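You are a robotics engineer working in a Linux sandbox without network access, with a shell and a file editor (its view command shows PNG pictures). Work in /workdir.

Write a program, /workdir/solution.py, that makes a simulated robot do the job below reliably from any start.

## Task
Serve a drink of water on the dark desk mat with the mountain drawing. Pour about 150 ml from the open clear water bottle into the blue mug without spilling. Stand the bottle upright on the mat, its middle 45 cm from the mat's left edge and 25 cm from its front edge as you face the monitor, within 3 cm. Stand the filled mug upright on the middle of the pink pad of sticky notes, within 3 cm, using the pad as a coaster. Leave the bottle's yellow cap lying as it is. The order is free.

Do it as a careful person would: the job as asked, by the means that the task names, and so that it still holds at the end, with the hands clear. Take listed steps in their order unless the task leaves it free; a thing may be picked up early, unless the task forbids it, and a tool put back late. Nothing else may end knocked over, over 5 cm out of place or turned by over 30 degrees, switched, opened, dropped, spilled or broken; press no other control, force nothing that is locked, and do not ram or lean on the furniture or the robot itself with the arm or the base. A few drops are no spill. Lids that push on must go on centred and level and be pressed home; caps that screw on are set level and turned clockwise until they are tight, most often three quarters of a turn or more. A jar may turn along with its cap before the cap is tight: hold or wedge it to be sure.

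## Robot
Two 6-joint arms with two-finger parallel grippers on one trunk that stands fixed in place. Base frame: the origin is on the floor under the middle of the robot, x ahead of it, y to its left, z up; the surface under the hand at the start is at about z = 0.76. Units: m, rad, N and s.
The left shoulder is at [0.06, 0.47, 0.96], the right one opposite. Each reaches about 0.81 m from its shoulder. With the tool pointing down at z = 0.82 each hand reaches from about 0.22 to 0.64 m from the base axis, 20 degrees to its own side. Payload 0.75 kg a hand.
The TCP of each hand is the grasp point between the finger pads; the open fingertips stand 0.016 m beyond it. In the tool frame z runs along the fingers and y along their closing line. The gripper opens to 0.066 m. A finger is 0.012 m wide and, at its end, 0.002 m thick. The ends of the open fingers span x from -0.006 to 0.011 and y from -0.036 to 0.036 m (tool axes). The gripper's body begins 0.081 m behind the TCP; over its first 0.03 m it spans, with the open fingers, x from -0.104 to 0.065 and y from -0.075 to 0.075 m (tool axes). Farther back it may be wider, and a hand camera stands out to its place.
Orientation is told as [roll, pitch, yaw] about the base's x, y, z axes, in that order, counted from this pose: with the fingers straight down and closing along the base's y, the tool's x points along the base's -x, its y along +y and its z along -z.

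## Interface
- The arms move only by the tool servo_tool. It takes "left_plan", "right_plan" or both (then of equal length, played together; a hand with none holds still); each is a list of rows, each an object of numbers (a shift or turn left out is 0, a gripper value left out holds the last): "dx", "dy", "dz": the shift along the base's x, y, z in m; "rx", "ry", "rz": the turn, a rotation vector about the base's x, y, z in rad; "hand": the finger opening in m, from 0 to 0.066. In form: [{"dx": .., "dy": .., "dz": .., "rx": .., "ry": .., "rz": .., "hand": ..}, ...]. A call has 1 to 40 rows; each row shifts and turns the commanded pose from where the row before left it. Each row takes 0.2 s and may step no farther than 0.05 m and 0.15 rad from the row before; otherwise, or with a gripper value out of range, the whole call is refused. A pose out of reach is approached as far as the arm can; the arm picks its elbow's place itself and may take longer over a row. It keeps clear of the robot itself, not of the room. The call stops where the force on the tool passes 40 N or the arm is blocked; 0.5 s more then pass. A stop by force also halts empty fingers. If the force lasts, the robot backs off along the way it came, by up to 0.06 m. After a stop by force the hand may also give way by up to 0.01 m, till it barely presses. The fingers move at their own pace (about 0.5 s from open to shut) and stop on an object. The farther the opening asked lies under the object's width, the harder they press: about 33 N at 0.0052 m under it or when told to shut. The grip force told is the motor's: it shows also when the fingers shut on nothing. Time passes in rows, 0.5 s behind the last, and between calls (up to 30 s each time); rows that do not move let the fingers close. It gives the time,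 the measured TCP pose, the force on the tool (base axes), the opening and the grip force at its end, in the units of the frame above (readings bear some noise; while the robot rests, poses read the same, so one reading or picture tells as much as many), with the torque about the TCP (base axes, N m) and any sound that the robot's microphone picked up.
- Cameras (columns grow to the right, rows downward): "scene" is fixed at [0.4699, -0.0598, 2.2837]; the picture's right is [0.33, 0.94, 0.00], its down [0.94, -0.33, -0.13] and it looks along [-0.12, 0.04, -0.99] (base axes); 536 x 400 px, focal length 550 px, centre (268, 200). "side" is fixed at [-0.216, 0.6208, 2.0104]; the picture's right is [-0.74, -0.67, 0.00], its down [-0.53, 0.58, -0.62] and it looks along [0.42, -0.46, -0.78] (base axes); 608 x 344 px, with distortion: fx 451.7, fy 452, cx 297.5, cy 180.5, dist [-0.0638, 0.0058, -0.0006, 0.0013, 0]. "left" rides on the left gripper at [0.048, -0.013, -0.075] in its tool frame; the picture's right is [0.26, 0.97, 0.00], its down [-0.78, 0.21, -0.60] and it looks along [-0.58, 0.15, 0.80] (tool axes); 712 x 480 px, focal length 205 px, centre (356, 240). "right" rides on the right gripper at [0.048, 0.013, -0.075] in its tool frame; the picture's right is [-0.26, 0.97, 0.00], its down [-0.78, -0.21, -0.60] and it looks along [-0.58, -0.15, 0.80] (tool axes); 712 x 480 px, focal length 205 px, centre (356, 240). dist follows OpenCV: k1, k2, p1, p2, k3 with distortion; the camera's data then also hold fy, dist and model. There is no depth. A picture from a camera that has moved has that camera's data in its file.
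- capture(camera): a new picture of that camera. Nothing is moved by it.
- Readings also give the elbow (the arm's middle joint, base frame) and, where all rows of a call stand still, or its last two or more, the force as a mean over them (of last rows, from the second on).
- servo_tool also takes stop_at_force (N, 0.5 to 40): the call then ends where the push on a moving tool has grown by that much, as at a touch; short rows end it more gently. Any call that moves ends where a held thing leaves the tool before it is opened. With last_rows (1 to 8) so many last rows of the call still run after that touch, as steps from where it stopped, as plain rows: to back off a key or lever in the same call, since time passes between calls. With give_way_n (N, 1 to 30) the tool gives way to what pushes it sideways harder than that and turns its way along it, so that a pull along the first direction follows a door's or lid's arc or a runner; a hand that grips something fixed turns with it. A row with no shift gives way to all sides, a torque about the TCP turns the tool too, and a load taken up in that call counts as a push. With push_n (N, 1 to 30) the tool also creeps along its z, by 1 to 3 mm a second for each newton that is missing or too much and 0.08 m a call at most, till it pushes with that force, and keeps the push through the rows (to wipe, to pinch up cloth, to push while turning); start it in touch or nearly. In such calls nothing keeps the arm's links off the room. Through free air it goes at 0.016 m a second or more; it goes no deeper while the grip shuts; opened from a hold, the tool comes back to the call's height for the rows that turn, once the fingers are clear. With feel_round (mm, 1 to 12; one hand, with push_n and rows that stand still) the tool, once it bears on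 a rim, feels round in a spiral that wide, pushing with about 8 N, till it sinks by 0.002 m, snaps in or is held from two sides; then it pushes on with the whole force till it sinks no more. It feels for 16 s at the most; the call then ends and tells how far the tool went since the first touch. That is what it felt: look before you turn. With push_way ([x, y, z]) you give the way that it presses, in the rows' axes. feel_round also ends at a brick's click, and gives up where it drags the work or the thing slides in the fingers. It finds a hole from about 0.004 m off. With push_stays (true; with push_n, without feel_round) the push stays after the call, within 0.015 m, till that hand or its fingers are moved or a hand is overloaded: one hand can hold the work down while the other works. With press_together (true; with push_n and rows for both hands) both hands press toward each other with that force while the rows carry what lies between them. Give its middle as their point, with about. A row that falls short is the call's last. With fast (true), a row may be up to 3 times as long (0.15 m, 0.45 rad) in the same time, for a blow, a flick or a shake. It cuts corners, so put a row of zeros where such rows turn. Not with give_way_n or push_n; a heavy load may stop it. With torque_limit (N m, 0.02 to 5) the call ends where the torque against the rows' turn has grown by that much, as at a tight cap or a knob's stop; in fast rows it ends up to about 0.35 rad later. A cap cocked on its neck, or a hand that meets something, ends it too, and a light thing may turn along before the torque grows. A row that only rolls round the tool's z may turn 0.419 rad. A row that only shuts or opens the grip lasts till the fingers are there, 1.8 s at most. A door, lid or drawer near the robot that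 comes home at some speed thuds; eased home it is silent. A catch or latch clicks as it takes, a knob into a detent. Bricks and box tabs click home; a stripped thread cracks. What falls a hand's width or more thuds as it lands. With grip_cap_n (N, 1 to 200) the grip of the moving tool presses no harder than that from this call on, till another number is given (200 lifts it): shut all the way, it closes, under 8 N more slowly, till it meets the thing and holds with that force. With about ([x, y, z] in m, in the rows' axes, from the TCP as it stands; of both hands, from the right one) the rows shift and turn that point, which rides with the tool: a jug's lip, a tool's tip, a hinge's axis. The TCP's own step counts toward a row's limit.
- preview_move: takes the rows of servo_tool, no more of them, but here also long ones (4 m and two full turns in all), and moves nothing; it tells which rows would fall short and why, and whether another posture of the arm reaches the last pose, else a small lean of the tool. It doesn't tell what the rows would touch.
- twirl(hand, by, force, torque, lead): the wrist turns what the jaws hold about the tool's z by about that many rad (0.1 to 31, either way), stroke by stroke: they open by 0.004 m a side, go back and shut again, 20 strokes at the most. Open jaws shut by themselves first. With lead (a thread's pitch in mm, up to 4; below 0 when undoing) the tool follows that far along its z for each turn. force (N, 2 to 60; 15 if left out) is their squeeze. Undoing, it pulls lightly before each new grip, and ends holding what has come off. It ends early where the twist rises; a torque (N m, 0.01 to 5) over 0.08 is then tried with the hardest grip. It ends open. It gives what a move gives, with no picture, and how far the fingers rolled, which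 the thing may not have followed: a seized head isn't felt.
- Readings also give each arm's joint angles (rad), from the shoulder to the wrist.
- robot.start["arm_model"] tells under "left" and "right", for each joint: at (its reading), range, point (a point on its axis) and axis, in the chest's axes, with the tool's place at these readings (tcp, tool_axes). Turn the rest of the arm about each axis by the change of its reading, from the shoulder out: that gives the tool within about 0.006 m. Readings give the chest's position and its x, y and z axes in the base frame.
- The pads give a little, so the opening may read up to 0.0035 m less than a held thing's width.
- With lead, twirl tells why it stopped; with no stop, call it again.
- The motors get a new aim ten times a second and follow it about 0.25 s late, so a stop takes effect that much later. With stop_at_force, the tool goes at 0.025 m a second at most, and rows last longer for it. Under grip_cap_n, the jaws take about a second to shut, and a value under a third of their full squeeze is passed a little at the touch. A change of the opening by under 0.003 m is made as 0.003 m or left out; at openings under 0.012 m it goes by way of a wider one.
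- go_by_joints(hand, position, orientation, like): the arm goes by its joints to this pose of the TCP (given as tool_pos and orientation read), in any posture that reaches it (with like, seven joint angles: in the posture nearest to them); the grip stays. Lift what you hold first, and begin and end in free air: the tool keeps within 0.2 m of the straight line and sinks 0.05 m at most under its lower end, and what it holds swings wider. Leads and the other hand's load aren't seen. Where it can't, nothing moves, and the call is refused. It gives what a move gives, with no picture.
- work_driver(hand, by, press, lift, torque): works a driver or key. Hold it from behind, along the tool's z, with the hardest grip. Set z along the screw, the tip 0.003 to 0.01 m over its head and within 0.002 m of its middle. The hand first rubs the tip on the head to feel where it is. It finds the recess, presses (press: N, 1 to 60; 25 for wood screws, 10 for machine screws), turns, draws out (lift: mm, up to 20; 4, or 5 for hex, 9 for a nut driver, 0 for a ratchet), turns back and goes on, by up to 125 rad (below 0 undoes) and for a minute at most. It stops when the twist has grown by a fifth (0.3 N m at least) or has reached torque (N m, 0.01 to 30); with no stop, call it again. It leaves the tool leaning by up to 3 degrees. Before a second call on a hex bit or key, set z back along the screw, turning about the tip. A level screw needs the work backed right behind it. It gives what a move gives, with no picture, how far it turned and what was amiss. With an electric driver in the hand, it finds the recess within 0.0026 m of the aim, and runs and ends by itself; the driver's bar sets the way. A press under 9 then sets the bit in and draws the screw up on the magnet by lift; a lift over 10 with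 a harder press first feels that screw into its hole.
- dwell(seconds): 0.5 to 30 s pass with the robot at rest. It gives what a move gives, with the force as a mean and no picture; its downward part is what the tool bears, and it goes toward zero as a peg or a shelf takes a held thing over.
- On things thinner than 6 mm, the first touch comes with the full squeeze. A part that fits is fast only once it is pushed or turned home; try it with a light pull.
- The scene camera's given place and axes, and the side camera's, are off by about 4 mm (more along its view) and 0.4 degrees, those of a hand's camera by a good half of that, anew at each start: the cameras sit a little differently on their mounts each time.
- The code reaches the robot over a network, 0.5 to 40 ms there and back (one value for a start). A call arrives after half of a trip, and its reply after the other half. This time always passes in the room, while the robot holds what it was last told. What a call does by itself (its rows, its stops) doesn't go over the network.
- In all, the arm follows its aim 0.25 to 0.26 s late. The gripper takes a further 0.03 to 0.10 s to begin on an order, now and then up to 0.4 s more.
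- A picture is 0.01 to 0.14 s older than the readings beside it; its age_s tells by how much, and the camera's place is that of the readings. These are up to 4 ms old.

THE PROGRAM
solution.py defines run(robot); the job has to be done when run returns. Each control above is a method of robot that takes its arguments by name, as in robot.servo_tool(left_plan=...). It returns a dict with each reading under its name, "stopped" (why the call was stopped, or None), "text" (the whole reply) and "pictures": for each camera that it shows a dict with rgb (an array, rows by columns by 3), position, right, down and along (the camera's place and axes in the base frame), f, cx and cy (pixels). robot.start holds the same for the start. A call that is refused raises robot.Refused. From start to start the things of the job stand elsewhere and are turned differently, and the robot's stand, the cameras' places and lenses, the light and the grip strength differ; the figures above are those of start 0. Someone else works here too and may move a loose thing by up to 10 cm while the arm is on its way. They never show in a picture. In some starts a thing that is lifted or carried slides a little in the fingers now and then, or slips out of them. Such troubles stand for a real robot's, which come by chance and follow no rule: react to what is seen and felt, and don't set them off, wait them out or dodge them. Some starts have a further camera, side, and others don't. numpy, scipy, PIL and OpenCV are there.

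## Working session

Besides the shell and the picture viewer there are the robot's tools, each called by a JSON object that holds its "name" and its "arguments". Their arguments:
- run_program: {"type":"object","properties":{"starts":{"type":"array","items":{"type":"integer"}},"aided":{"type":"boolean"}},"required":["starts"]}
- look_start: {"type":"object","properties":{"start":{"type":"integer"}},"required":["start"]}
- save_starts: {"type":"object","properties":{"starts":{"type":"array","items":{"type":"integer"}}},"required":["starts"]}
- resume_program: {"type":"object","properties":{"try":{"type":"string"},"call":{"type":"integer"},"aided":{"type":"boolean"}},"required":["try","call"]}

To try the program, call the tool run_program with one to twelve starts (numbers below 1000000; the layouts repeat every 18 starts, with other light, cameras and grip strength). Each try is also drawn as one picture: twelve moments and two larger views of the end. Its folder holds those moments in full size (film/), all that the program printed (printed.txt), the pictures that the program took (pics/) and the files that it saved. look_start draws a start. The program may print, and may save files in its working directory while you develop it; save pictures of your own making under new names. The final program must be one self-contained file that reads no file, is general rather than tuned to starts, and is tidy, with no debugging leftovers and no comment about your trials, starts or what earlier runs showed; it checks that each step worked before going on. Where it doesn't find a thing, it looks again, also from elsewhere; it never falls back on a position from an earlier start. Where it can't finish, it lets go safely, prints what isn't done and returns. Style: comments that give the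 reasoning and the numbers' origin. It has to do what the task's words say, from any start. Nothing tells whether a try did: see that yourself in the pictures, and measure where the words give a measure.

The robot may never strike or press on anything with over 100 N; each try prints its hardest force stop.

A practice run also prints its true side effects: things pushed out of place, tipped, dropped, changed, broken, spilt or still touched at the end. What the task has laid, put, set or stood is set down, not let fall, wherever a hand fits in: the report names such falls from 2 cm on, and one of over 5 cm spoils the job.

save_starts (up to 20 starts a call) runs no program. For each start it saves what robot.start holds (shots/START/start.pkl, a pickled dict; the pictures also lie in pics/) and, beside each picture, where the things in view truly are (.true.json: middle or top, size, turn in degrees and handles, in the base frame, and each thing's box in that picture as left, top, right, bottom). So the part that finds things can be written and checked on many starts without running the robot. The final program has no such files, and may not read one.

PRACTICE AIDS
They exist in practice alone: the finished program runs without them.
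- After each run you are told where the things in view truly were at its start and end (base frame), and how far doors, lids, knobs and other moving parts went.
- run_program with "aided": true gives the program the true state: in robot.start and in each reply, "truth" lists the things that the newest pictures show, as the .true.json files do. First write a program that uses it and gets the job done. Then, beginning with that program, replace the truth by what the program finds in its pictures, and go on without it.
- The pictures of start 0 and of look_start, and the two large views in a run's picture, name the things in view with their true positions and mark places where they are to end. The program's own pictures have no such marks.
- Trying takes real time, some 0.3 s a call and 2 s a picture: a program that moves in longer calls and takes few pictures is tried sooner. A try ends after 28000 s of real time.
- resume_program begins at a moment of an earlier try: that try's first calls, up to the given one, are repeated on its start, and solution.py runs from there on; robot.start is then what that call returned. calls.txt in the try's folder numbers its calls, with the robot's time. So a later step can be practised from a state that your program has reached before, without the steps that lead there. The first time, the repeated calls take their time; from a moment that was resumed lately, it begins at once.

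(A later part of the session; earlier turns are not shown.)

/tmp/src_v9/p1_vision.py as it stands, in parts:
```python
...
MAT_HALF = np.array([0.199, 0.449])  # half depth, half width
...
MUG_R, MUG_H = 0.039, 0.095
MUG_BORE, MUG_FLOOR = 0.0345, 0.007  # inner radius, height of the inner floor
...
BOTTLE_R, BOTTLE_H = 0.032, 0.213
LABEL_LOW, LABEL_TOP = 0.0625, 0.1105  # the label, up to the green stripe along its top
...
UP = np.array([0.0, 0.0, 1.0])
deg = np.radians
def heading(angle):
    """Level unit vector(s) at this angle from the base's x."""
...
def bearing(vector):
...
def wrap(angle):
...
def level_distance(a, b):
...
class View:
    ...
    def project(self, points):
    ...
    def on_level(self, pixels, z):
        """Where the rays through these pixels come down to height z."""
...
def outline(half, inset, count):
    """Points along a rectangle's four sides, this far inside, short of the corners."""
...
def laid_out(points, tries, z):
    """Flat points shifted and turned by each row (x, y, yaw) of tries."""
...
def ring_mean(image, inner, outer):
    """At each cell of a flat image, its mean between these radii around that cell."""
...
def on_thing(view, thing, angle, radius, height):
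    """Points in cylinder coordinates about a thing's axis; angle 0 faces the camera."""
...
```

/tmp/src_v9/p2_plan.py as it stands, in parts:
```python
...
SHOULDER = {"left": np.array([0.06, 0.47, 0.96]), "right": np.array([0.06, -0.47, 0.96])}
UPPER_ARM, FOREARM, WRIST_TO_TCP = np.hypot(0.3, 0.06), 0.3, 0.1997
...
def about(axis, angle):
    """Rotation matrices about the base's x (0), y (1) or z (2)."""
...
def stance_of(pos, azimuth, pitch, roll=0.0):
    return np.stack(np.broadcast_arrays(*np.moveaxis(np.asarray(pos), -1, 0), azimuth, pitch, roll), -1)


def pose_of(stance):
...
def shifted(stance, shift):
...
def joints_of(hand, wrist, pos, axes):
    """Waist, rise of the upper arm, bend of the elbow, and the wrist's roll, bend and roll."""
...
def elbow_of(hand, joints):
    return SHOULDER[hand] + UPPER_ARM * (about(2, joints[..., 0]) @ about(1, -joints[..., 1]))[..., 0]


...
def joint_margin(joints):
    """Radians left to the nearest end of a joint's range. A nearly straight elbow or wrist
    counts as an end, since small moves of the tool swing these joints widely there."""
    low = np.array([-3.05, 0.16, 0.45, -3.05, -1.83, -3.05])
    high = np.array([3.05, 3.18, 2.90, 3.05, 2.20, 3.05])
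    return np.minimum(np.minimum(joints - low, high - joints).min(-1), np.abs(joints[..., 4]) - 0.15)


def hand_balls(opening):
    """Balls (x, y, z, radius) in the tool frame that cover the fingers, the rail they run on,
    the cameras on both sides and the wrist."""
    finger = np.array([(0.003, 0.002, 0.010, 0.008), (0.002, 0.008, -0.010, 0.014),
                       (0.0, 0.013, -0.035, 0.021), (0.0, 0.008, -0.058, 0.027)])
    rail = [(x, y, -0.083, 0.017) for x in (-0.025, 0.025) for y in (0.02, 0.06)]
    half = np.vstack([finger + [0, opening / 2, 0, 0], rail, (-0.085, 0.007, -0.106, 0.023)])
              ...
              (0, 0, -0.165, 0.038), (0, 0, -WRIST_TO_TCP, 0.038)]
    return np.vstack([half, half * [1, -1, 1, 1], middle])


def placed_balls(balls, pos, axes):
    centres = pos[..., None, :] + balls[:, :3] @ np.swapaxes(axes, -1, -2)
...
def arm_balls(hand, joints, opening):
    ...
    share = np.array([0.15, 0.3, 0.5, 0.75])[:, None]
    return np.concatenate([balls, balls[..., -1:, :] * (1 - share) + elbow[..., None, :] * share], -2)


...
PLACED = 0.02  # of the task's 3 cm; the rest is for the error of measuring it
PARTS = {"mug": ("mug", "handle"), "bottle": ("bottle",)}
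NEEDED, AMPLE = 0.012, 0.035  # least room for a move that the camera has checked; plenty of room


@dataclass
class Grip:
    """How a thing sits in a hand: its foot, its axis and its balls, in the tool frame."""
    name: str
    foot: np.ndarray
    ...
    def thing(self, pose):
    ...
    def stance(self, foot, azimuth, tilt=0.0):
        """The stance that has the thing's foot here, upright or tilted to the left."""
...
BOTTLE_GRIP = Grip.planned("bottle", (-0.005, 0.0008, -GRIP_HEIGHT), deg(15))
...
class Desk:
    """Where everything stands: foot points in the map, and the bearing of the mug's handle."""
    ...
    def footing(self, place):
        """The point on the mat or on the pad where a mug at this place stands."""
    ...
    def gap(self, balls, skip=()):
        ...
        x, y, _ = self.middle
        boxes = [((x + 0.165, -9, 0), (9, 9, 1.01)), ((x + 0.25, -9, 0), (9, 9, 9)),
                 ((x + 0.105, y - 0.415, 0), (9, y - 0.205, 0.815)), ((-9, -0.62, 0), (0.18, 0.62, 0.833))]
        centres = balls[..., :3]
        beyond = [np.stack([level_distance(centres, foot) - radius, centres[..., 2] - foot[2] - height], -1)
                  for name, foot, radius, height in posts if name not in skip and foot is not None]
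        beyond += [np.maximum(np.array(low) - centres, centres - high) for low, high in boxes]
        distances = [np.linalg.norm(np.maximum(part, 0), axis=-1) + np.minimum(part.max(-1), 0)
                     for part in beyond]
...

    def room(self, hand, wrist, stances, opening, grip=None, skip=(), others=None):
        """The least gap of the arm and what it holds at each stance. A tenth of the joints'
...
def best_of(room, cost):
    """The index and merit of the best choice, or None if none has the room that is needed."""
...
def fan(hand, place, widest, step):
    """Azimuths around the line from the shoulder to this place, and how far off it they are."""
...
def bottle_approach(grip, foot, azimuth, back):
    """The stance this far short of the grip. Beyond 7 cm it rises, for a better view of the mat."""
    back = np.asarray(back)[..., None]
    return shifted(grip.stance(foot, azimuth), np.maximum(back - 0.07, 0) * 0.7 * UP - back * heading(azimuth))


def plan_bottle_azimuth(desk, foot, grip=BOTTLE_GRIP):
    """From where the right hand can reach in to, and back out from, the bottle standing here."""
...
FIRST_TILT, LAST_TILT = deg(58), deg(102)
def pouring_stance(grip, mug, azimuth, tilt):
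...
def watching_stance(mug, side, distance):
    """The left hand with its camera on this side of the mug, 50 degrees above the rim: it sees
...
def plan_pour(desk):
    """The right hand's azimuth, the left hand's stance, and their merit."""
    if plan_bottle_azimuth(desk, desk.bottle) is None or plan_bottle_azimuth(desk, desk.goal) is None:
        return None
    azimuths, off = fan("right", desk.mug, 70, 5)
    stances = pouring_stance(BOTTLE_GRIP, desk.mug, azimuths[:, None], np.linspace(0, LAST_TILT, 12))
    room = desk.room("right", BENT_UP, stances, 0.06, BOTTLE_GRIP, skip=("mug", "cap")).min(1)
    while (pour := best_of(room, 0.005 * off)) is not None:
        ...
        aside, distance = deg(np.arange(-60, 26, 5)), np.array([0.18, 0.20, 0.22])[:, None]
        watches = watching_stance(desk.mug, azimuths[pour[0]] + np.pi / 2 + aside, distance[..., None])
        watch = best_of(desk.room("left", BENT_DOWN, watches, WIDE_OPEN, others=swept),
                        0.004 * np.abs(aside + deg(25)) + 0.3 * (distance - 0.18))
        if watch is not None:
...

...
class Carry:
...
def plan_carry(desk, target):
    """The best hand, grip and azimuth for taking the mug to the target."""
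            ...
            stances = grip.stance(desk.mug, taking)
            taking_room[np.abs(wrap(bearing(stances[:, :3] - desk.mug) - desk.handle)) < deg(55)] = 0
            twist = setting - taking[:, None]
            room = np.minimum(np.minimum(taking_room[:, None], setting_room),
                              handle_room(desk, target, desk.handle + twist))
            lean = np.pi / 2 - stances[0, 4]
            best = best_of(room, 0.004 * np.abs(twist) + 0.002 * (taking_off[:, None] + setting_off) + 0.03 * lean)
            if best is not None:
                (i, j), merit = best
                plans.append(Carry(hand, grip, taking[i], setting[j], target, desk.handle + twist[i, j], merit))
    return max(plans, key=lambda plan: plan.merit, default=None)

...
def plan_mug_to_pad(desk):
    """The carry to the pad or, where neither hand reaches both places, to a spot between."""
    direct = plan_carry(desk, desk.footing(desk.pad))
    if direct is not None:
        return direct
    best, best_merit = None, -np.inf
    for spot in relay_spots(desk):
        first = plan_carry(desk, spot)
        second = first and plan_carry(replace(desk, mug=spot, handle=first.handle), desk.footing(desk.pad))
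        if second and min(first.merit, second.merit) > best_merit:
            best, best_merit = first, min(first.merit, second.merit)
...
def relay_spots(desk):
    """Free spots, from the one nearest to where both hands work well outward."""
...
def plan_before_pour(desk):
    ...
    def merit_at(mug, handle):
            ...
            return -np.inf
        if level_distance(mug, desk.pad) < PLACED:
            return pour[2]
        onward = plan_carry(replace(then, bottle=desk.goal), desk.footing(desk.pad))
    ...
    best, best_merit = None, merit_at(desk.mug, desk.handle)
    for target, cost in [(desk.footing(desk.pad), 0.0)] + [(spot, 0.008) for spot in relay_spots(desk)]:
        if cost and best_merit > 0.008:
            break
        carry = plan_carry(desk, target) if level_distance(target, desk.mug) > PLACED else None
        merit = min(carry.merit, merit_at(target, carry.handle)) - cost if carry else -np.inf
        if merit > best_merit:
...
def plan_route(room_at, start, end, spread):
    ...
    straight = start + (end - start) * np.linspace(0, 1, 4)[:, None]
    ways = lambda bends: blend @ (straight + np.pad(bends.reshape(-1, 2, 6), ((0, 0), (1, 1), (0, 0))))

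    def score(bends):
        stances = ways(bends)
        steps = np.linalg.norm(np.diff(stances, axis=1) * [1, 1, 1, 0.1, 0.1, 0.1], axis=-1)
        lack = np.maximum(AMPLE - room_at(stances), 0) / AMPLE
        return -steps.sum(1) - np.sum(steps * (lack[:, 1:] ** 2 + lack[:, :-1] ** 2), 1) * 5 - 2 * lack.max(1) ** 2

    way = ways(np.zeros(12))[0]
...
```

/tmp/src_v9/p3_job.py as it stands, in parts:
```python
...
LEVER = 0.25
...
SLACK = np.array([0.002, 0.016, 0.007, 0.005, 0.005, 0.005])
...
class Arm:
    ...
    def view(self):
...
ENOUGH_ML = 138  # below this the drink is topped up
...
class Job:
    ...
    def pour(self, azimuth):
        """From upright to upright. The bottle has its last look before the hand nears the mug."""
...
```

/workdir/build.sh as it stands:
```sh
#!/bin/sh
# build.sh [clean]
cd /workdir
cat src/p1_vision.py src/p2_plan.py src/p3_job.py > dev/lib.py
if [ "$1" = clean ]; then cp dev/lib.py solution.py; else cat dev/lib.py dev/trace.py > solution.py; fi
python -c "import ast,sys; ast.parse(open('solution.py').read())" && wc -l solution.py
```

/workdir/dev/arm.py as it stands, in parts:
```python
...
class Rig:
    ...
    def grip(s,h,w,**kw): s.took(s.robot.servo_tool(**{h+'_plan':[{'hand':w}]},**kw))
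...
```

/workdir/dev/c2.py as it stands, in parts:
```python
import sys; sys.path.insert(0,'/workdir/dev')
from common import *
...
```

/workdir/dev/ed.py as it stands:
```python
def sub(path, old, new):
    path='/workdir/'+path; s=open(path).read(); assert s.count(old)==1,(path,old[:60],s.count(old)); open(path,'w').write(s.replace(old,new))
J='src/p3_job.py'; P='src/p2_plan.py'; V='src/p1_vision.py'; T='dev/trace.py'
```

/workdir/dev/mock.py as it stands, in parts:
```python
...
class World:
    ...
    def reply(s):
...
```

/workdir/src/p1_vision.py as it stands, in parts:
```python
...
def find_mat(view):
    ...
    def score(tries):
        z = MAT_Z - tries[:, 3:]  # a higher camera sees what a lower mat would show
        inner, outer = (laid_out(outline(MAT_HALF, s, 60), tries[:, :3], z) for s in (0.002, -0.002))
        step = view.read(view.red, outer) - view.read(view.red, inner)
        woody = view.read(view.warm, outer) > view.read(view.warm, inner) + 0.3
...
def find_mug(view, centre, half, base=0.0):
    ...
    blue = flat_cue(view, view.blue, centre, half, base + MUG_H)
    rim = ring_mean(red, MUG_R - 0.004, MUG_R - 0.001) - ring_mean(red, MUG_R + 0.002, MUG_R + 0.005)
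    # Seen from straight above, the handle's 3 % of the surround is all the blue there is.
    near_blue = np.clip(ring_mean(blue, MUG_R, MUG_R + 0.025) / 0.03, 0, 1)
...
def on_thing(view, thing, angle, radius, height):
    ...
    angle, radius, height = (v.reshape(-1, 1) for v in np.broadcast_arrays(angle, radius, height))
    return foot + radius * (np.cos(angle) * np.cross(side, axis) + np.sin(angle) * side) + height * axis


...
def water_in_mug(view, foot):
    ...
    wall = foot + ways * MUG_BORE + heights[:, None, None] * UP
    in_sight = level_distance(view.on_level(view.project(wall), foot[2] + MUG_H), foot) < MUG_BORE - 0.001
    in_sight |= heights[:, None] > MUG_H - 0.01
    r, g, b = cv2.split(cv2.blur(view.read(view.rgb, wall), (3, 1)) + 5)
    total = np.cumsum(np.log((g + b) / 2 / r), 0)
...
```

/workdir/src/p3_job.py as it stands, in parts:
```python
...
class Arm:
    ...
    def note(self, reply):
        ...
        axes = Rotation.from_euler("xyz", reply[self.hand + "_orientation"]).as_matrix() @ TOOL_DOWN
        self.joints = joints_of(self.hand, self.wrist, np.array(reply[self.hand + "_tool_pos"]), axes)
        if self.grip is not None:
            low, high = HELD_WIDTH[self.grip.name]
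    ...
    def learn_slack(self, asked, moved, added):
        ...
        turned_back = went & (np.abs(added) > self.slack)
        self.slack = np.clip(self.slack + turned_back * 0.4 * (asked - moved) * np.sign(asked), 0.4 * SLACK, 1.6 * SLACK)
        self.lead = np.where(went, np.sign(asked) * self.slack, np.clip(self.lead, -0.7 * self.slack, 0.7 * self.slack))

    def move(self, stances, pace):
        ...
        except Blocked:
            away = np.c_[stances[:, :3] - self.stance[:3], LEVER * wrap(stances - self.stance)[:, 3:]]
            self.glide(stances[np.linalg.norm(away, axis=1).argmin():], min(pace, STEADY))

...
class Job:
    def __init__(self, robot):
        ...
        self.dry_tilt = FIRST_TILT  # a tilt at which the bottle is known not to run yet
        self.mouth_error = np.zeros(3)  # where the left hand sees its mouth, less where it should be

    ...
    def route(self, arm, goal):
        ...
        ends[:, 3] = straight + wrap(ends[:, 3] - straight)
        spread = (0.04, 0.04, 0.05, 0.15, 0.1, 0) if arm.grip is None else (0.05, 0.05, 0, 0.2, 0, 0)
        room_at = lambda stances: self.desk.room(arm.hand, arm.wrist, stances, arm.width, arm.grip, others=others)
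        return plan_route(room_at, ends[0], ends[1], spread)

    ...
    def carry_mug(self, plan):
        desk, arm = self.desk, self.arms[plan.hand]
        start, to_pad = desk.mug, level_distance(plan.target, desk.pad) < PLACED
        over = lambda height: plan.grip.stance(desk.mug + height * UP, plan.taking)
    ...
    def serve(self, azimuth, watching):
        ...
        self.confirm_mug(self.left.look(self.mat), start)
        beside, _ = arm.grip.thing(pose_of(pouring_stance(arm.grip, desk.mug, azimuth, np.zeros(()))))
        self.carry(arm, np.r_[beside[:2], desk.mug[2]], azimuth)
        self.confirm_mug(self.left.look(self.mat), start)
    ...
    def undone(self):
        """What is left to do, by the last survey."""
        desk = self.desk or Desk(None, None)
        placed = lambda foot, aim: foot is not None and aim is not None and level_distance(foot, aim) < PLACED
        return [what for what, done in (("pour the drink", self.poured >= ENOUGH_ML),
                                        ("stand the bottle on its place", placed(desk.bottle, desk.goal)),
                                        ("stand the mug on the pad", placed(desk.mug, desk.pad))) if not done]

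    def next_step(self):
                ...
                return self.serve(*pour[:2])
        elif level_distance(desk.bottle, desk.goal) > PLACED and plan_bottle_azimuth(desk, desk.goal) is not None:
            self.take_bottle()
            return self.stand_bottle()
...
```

View /workdir/runs/009_start14/film.png

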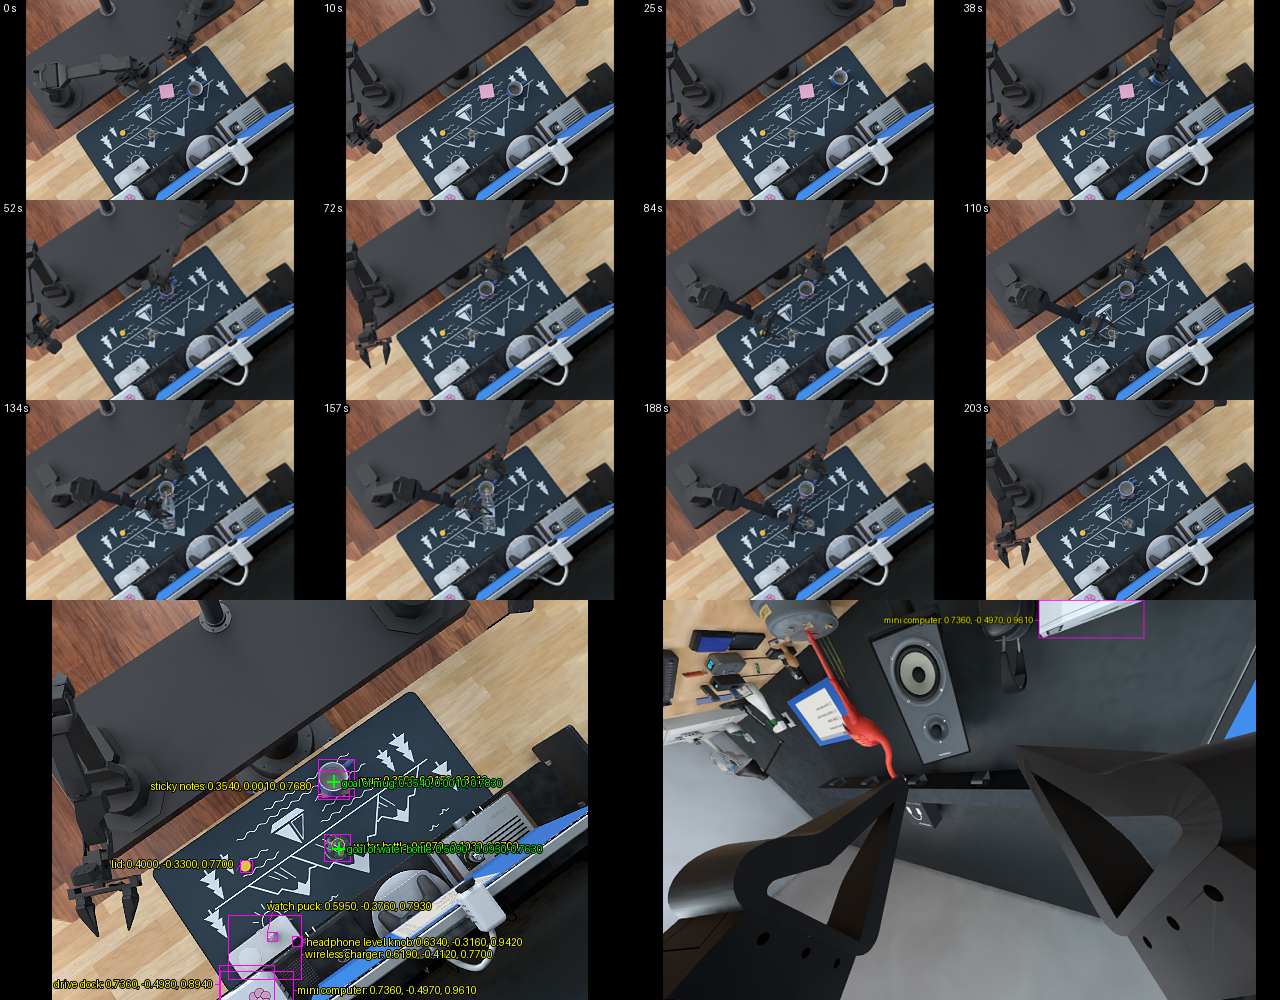

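```bash
cd /workdir; cat > /tmp/tidy.py <<'E'
import sys; sys.path.insert(0,'/workdir/dev')
from ed import *
# ---- vision
sub(V,"""        inner, outer = (laid_out(outline(MAT_HALF, s, 60), tries[:, :3], z) for s in (0.002, -0.002))
""","""        inner, outer = (laid_out(outline(MAT_HALF, inset, 60), tries[:, :3], z)
                        for inset in (0.002, -0.002))
""")
sub(V,"""    rim = ring_mean(red, MUG_R - 0.004, MUG_R - 0.001) - ring_mean(red, MUG_R + 0.002, MUG_R + 0.005)
""","""    rim = (ring_mean(red, MUG_R - 0.004, MUG_R - 0.001)
           - ring_mean(red, MUG_R + 0.002, MUG_R + 0.005))
""")
sub(V,"""    return foot + radius * (np.cos(angle) * np.cross(side, axis) + np.sin(angle) * side) + height * axis
""","""    outward = np.cos(angle) * np.cross(side, axis) + np.sin(angle) * side
    return foot + radius * outward + height * axis
""")
sub(V,"""        return np.vstack([
            on_thing(view, bottle, around, BOTTLE_R, [[LABEL_LOW + inset], [LABEL_TOP - inset / 2]]),
            on_thing(view, bottle, [[-flank], [flank]], BOTTLE_R - inset, upward)])
""","""        ends = [[LABEL_LOW + inset], [LABEL_TOP - inset / 2]]
        return np.vstack([on_thing(view, bottle, around, BOTTLE_R, ends),
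                          on_thing(view, bottle, [[-flank], [flank]], BOTTLE_R - inset, upward)])
""")
sub(V,"""    in_sight = level_distance(view.on_level(view.project(wall), foot[2] + MUG_H), foot) < MUG_BORE - 0.001
    in_sight |= heights[:, None] > MUG_H - 0.01
""","""    at_rim = view.on_level(view.project(wall), foot[2] + MUG_H)
    in_sight = (level_distance(at_rim, foot) < MUG_BORE - 0.001) | (heights[:, None] > MUG_H - 0.01)
""")
# ---- plans
sub(P,"""    return np.stack(np.broadcast_arrays(*np.moveaxis(np.asarray(pos), -1, 0), azimuth, pitch, roll), -1)
""","""    x, y, z = np.moveaxis(np.asarray(pos), -1, 0)
    return np.stack(np.broadcast_arrays(x, y, z, azimuth, pitch, roll), -1)
""")
sub(P,"""    return SHOULDER[hand] + UPPER_ARM * (about(2, joints[..., 0]) @ about(1, -joints[..., 1]))[..., 0]
""","""    upper_arm = about(2, joints[..., 0]) @ about(1, -joints[..., 1])
    return SHOULDER[hand] + UPPER_ARM * upper_arm[..., 0]
""")
sub(P,"""    return np.minimum(np.minimum(joints - low, high - joints).min(-1), np.abs(joints[..., 4]) - 0.15)
""","""    to_ends = np.minimum(joints - low, high - joints).min(-1)
    return np.minimum(to_ends, np.abs(joints[..., 4]) - 0.15)
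""")
sub(P,"""    return np.concatenate([balls, balls[..., -1:, :] * (1 - share) + elbow[..., None, :] * share], -2)
""","""    forearm = balls[..., -1:, :] * (1 - share) + elbow[..., None, :] * share
    return np.concatenate([balls, forearm], -2)
""")
sub(P,"""        boxes = [((x + 0.165, -9, 0), (9, 9, 1.01)), ((x + 0.25, -9, 0), (9, 9, 9)),
                 ((x + 0.105, y - 0.415, 0), (9, y - 0.205, 0.815)), ((-9, -0.62, 0), (0.18, 0.62, 0.833))]
        centres = balls[..., :3]
        beyond = [np.stack([level_distance(centres, foot) - radius, centres[..., 2] - foot[2] - height], -1)
                  for""","""        boxes = [((x + 0.165, -9, 0), (9, 9, 1.01)),
                 ((x + 0.25, -9, 0), (9, 9, 9)),
                 ((x + 0.105, y - 0.415, 0), (9, y - 0.205, 0.815)),
                 ((-9, -0.62, 0), (0.18, 0.62, 0.833))]
        centres, z = balls[..., :3], balls[..., 2]
        beyond = [np.stack([level_distance(centres, foot) - radius, z - foot[2] - height], -1)
                  for""")
sub(P,"""    return shifted(grip.stance(foot, azimuth), np.maximum(back - 0.07, 0) * 0.7 * UP - back * heading(azimuth))
""","""    rise = 0.7 * np.maximum(back - 0.07, 0)
    return shifted(grip.stance(foot, azimuth), rise * UP - back * heading(azimuth))
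""")
sub(P,'''Beyond 7 cm it rises, for a better view of the mat."""''','''Beyond 7 cm it rises, away from the platform."""''') if False else None
sub(P,"""    if plan_bottle_azimuth(desk, desk.bottle) is None or plan_bottle_azimuth(desk, desk.goal) is None:
        return None
    azimuths, off = fan("right", desk.mug, 70, 5)
    stances = pouring_stance(BOTTLE_GRIP, desk.mug, azimuths[:, None], np.linspace(0, LAST_TILT, 12))
""","""    if any(plan_bottle_azimuth(desk, foot) is None for foot in (desk.bottle, desk.goal)):
        return None
    azimuths, off = fan("right", desk.mug, 70, 5)
    tilts = np.linspace(0, LAST_TILT, 12)
    stances = pouring_stance(BOTTLE_GRIP, desk.mug, azimuths[:, None], tilts)
""")
sub(P,"""        watches = watching_stance(desk.mug, azimuths[pour[0]] + np.pi / 2 + aside, distance[..., None])
""","""        # The left hand faces the bottle's mouth, best from 25 degrees aside and from nearby.
        sides = azimuths[pour[0]] + np.pi / 2 + aside
        watches = watching_stance(desk.mug, sides, distance[..., None])
""")
sub(P,"""            taking_room[np.abs(wrap(bearing(stances[:, :3] - desk.mug) - desk.handle)) < deg(55)] = 0
""","""            from_handle = wrap(bearing(stances[:, :3] - desk.mug) - desk.handle)
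            taking_room[np.abs(from_handle) < deg(55)] = 0
""")
sub(P,"""            lean = np.pi / 2 - stances[0, 4]
            best = best_of(room, 0.004 * np.abs(twist) + 0.002 * (taking_off[:, None] + setting_off) + 0.03 * lean)
            if best is not None:
                (i, j), merit = best
                plans.append(Carry(hand, grip, taking[i], setting[j], target, desk.handle + twist[i, j], merit))
""","""            off, lean = taking_off[:, None] + setting_off, np.pi / 2 - stances[0, 4]
            best = best_of(room, 0.004 * np.abs(twist) + 0.002 * off + 0.03 * lean)
            if best is not None:
                (i, j), merit = best
                handle = desk.handle + twist[i, j]
                plans.append(Carry(hand, grip, taking[i], setting[j], target, handle, merit))
""")
sub(P,"""    direct = plan_carry(desk, desk.footing(desk.pad))
    if direct is not None:
        return direct
    best, best_merit = None, -np.inf
    for spot in relay_spots(desk):
        first = plan_carry(desk, spot)
        second = first and plan_carry(replace(desk, mug=spot, handle=first.handle), desk.footing(desk.pad))
""","""    pad = desk.footing(desk.pad)
    direct = plan_carry(desk, pad)
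    if direct is not None:
        return direct
    best, best_merit = None, -np.inf
    for spot in relay_spots(desk):
        first = plan_carry(desk, spot)
        second = first and plan_carry(replace(desk, mug=spot, handle=first.handle), pad)
""")
sub(P,"""    for target, cost in [(desk.footing(desk.pad), 0.0)] + [(spot, 0.008) for spot in relay_spots(desk)]:
""","""    targets = [(desk.footing(desk.pad), 0.0)] + [(spot, 0.008) for spot in relay_spots(desk)]
    for target, cost in targets:
""")
sub(P,"""    ways = lambda bends: blend @ (straight + np.pad(bends.reshape(-1, 2, 6), ((0, 0), (1, 1), (0, 0))))

    def score(bends):
        stances = ways(bends)
        steps = np.linalg.norm(np.diff(stances, axis=1) * [1, 1, 1, 0.1, 0.1, 0.1], axis=-1)
        lack = np.maximum(AMPLE - room_at(stances), 0) / AMPLE
        return -steps.sum(1) - np.sum(steps * (lack[:, 1:] ** 2 + lack[:, :-1] ** 2), 1) * 5 - 2 * lack.max(1) ** 2
""","""
    def ways(bends):
        return blend @ (straight + np.pad(bends.reshape(-1, 2, 6), ((0, 0), (1, 1), (0, 0))))

    def score(bends):
        # A step with no room at all costs eleven times its length; the worst place counts extra.
        stances = ways(bends)
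        steps = np.linalg.norm(np.diff(stances, axis=1) * [1, 1, 1, 0.1, 0.1, 0.1], axis=-1)
        lack = (np.maximum(AMPLE - room_at(stances), 0) / AMPLE) ** 2
        return -np.sum(steps * (1 + 5 * (lack[:, 1:] + lack[:, :-1])), 1) - 2 * lack.max(1)
""")
# ---- job
sub(J,"""        self.joints = joints_of(self.hand, self.wrist, np.array(reply[self.hand + "_tool_pos"]), axes)
""","""        pos = np.array(reply[self.hand + "_tool_pos"])
        self.joints = joints_of(self.hand, self.wrist, pos, axes)
""")
sub(J,"""        self.slack = np.clip(self.slack + turned_back * 0.4 * (asked - moved) * np.sign(asked), 0.4 * SLACK, 1.6 * SLACK)
        self.lead = np.where(went, np.sign(asked) * self.slack, np.clip(self.lead, -0.7 * self.slack, 0.7 * self.slack))
""","""        short_by = turned_back * (asked - moved) * np.sign(asked)
        self.slack = np.clip(self.slack + 0.4 * short_by, 0.4 * SLACK, 1.6 * SLACK)
        within_slack = np.clip(self.lead, -0.7 * self.slack, 0.7 * self.slack)
        self.lead = np.where(went, np.sign(asked) * self.slack, within_slack)
""")
sub(J,"""            away = np.c_[stances[:, :3] - self.stance[:3], LEVER * wrap(stances - self.stance)[:, 3:]]
""","""            away = stances - self.stance
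            away[:, 3:] = LEVER * wrap(away[:, 3:])
""")
sub(J,"""  # where the left hand sees its mouth, less where it should be""","""  # where its mouth is seen, less where it should be""")
sub(J,"""        spread = (0.04, 0.04, 0.05, 0.15, 0.1, 0) if arm.grip is None else (0.05, 0.05, 0, 0.2, 0, 0)
        room_at = lambda stances: self.desk.room(arm.hand, arm.wrist, stances, arm.width, arm.grip, others=others)
        return""","""        spread = (0.05, 0.05, 0, 0.2, 0, 0) if arm.grip else (0.04, 0.04, 0.05, 0.15, 0.1, 0)

        def room_at(stances):
            return self.desk.room(arm.hand, arm.wrist, stances, arm.width, arm.grip, others=others)

        return""")
sub(J,"""        beside, _ = arm.grip.thing(pose_of(pouring_stance(arm.grip, desk.mug, azimuth, np.zeros(()))))
""","""        upright = pouring_stance(arm.grip, desk.mug, azimuth, np.zeros(()))
        beside, _ = arm.grip.thing(pose_of(upright))
""")
sub(J,"""        desk = self.desk or Desk(None, None)
        placed = lambda foot, aim: foot is not None and aim is not None and level_distance(foot, aim) < PLACED
        return [what for what, done in (("pour the drink", self.poured >= ENOUGH_ML),
                                        ("stand the bottle on its place", placed(desk.bottle, desk.goal)),
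                                        ("stand the mug on the pad", placed(desk.mug, desk.pad))) if not done]
""","""        desk = self.desk
        done = {"pour the drink": self.poured >= ENOUGH_ML,
                "stand the bottle on its place": desk and stands_on(desk.bottle, desk.goal),
                "stand the mug on the pad": desk and stands_on(desk.mug, desk.pad)}
        return [what for what in done if not done[what]]
""")
sub(J,"""        elif level_distance(desk.bottle, desk.goal) > PLACED and plan_bottle_azimuth(desk, desk.goal) is not None:
""","""        elif (not stands_on(desk.bottle, desk.goal)
              and plan_bottle_azimuth(desk, desk.goal) is not None):
""")
sub(J,"""start, to_pad = desk.mug, level_distance(plan.target, desk.pad) < PLACED""","""start, to_pad = desk.mug, stands_on(plan.target, desk.pad)""")
sub(P,"""        if level_distance(mug, desk.pad) < PLACED:
""","""        if stands_on(mug, desk.pad):
""")
sub(P,"""        carry = plan_carry(desk, target) if level_distance(target, desk.mug) > PLACED else None
""","""        carry = None if stands_on(desk.mug, target) else plan_carry(desk, target)
""")
sub(P,"""NEEDED, AMPLE = 0.012, 0.035  # least room for a move that the camera has checked; plenty of room

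""","""NEEDED, AMPLE = 0.012, 0.035  # least room for a move that the camera has checked; plenty of room


def stands_on(foot, place):
    return foot is not None and place is not None and level_distance(foot, place) < PLACED

""")
E
python /tmp/tidy.py; awk 'length>100 {print FILENAME":"FNR": ("length") "$0}' src/*.py; ./build.sh; cat dev/mock.py | head -60
```

```text
1789 solution.py
"""Logic test: ideal arms, vision stubbed by the truth."""
from common import *
import lib as L, sys, time, io, contextlib
from lib import *
np.set_printoptions(precision=3,suppress=True,linewidth=200)
class FakeView:
    def __init__(s,p): s.pos=np.array(p['position']); s.axes=np.eye(3)
    axes=np.eye(3)
    def placed(s,*a): return s
    def moved(s,*a): return s
class FakeMap:
    def __init__(s,*a): pass
    def locate(s,v,span): return None
class World:
    class Refused(Exception): pass
    def __init__(s,st,rng=None,move=None,slip=None,slide=0):
        s.slide=slide
        T=truth(st); T.setdefault('desk mat',dict(centre=[0.411,0.045,0])); f=lambda n:np.r_[T[n]['centre'][:2],MAT_Z]; mid=f('desk mat')
        s.d=Desk(mid,mid+[0.051,-0.001,0],f('sticky notes'),mid+[-0.061,-0.226,0],f('water bottle'),f('mug')-[0,0.018,0],np.pi/2)
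        S=load(st); s.pose={h:[np.array(S[h+'_tool_pos']),Rot.from_euler('xyz',S[h+'_orientation']).as_matrix()@TOOL_DOWN] for h in SHOULDER}
        s.wrist={h:1 for h in SHOULDER}; s.w={h:.066 for h in SHOULDER}; s.held={h:None for h in SHOULDER}; s.t=0; s.ml=0; s.fill=rng.uniform(260,480) if rng else 355
        s.axis=dict(mug=UP,bottle=UP); s.calls=0; s.pics=0; s.min=(1,''); s.jm=1; s.move=move; s.rng=rng; s.slip=slip; s.steps=[]
        s.cmd=dict(s.pose); s.fr={h:SLACK*rng.uniform(.2,1.8,6) for h in SHOULDER}; s.start=s.reply(); s.start['pictures']={c:dict(position=[0,0,0]) for c in('left','right','scene')}
    def reply(s):
        r=dict(stopped=None,t=s.t)
        for h in SHOULDER:
            p,R=s.pose[h]; r[h+'_tool_pos']=p.tolist(); r[h+'_orientation']=Rot.from_matrix(R@TOOL_DOWN.T).as_euler('xyz').tolist(); r[h+'_gripper_width']=s.w[h]; r[h+'_joint angles']=[0,0,0,0,0,s.wrist[h],0]
        return r
    def capture(s,camera): s.pics+=1; s.tick(.4); return dict(pictures={camera:dict(position=[0,0,0])})
    def go_by_joints(s,hand,position,orientation,like):
        s.pose[hand]=[np.array(position),Rot.from_euler('xyz',orientation).as_matrix()@TOOL_DOWN]; s.wrist[hand]=int(like[5]); s.cmd[hand]=s.pose[hand]; s.tick(3); return s.reply()
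    def tick(s,dt):
        s.t+=dt; tilt=np.degrees(np.arccos(np.clip(s.axis['bottle'][2],-1,1)))
        keep=np.interp(tilt,[0,55,70,80,90,100],[600,520,450,355,150,10]); ex=s.fill-s.ml-keep
        if ex>0: s.ml+=min(ex,dt*0.06*ex**1.4)
    def nudge(s,name):
        for _ in range(200):
            a=s.rng.uniform(0,7); new=getattr(s.d,name)+heading(a)*s.rng.uniform(.04,.1); new[2]=MAT_Z
            r=dict(mug=.04,bottle=.033,pad=.05)[name]; b=[np.r_[new+UP*z,r] for z in ((0.01,) if name=='pad' else (0.01,.05,.09) if name=='mug' else (.01,.1,.18))]
            if name=='mug': b.append(np.r_[s.d.handle_post(new+.05*UP,s.d.handle),.02])
            b=np.array(b); arms=np.vstack([arm_balls(h,joints_of(h,s.wrist[h],*s.pose[h]),.066) for h in SHOULDER])
            if s.d.gap(b,(name,'mat')+(('handle',) if name=='mug' else ()))>0.015 and np.all(np.abs(new-s.d.middle)[:2]<MAT_HALF-r) and gap_between(b,arms)>.02:
                setattr(s.d,name,new); print(f'   ## moved {name} to {new[:2]} at {s.t:.0f}'); return
    def servo_tool(s,**kw):
        (k,rows),=kw.items(); h=k[:-5]; s.calls+=1; assert 1<=len(rows)<=40
        for r in rows:
            d=np.array([r.get(k,0) for k in('dx','dy','dz')]); w=np.array([r.get(k,0) for k in('rx','ry','rz')]); assert np.linalg.norm(d)<=.05 and np.linalg.norm(w)<=.15
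            s.cmd[h]=[s.cmd[h][0]+d,turn(w)@s.cmd[h][1]]; qc=joints_of(h,s.wrist[h],*s.cmd[h]); q=joints_of(h,s.wrist[h],*s.pose[h]); s.pose[h]=list(pose_from_joints(h,qc+np.clip(wrap(q-qc),-s.fr[h],s.fr[h]))); p,R=s.pose[h]
            if s.held[h]:
                g,hd=s.held[h]; f,a=g.thing((p,R)); fl=s.d.footing(f)[2] if g.name=='mug' else MAT_Z
                if f[2]<fl: s.pose[h][0]=p+(fl-f[2])*UP; f[2]=fl
                setattr(s.d,g.name,f); s.axis[g.name]=a
                if g.name=='mug': s.d.handle=bearing(R@hd)
                if s.slide and f[2]>fl+.01 and a[2]>.8 and s.rng.random()<s.slide:
                    d=min(f[2]-fl,s.rng.uniform(.005,.035)); Rr=turn([0,-5*d*(g.name=='bottle'),0]); print(f'   ## slid {g.name} {d*1000:.0f}'); s.held[h]=(Grip.seen(g.name,(Rr@(g.foot-d*g.axis),Rr@g.axis),(np.zeros(3),np.eye(3))),hd)
                if s.slip and s.slip[0]==g.name and f[2]>fl+.01 and a[2]>.99:
                    s.slip[1]-=1
                    if s.slip[1]<0: s.slip=None; s.held[h]=None; s.w[h]=0.; f[2]=fl; s.axis[g.name]=UP; print(f'   ## slipped {g.name}'); r=s.reply(); r['stopped']='left the tool'; return r
            if 'hand' in r:
                s.w[h]=r['hand']
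```

```bash
cd /workdir/dev; cp lib.py /tmp/lib_new.py; cat /tmp/src_v9/p1_vision.py /tmp/src_v9/p2_plan.py /tmp/src_v9/p3_job.py > /tmp/lib_old.py; mkdir -p /tmp/oldm && cp mock.py common.py /tmp/oldm/ && cp /tmp/lib_old.py /tmp/oldm/lib.py; (cd /tmp/oldm; timeout 550 python mock.py plain 1 > /tmp/m_old.txt 2>&1) & timeout 550 python mock.py plain 1 > /tmp/m_new.txt 2>&1; wait; cut -c1-200 /tmp/m_new.txt; diff /tmp/m_old.txt /tmp/m_new.txt | cut -c1-200 | head -20
```

```text
0 OK  lm rb ml 150 fill 444 t 137 calls 81 pics 74 gap (0.013, 'right@91') jm 0.26 cpu 2
1 OK  lm rb ml 154 fill 468 t 137 calls 80 pics 74 gap (0.012, 'right@111') jm 0.27 cpu 2
2 OK  lm rb ml 153 fill 295 t 144 calls 87 pics 80 gap (0.012, 'right@118') jm 0.31 cpu 2
3 OK  lm rb ml 152 fill 329 t 146 calls 86 pics 79 gap (0.013, 'right@95') jm 0.26 cpu 2
4 OK  lm rb ml 151 fill 444 t 147 calls 84 pics 78 gap (0.013, 'right@133') jm 0.31 cpu 3
5 OK  lm rb ml 156 fill 400 t 142 calls 81 pics 77 gap (0.013, 'right@103') jm 0.25 cpu 3
6 OK  lm rb ml 151 fill 476 t 141 calls 82 pics 76 gap (0.012, 'right@100') jm 0.26 cpu 2
7 OK  lm rb ml 153 fill 403 t 136 calls 81 pics 75 gap (0.005, 'right@107') jm 0.27 cpu 3
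8 OK  lm rb rm ml 151 fill 448 t 179 calls 100 pics 94 gap (0.01, 'right@99') jm 0.25 cpu 4
9 OK  lm rb rm ml 151 fill 380 t 172 calls 101 pics 89 gap (0.012, 'right@112') jm 0.29 cpu 4
10 OK  lm rb rm ml 151 fill 465 t 169 calls 96 pics 87 gap (0.014, 'right@93') jm 0.26 cpu 3
11 OK  lm rb ml 151 fill 294 t 155 calls 90 pics 89 gap (0.013, 'right@101') jm 0.28 cpu 6
12 OK  rb lm ml 152 fill 286 t 156 calls 95 pics 91 gap (0.007, 'right@92') jm 0.20 cpu 2
13 OK  lm rb ml 150 fill 276 t 148 calls 88 pics 84 gap (0.014, 'right@114') jm 0.25 cpu 2
14 OK  lm rb ml 157 fill 420 t 138 calls 82 pics 76 gap (0.011, 'right@92') jm 0.30 cpu 3
15 OK  lm rb rm ml 149 fill 415 t 177 calls 103 pics 93 gap (0.006, 'right@111') jm 0.25 cpu 5
16 OK  rb rm ml 150 fill 298 t 147 calls 85 pics 85 gap (0.011, 'right@60') jm 0.25 cpu 5
17 OK  lm rb ml 155 fill 453 t 136 calls 78 pics 74 gap (0.01, 'right@106') jm 0.26 cpu 2
10c10
< 9 OK  lm rb rm ml 151 fill 380 t 172 calls 101 pics 89 gap (0.012, 'right@112') jm 0.29 cpu 3
---
> 9 OK  lm rb rm ml 151 fill 380 t 172 calls 101 pics 89 gap (0.012, 'right@112') jm 0.29 cpu 4
```

```bash
cd /workdir; ./build.sh clean; grep -n -i -E "truth|debug|trial|open\(|pickle|runs/" solution.py
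```

```text
1702 solution.py
```

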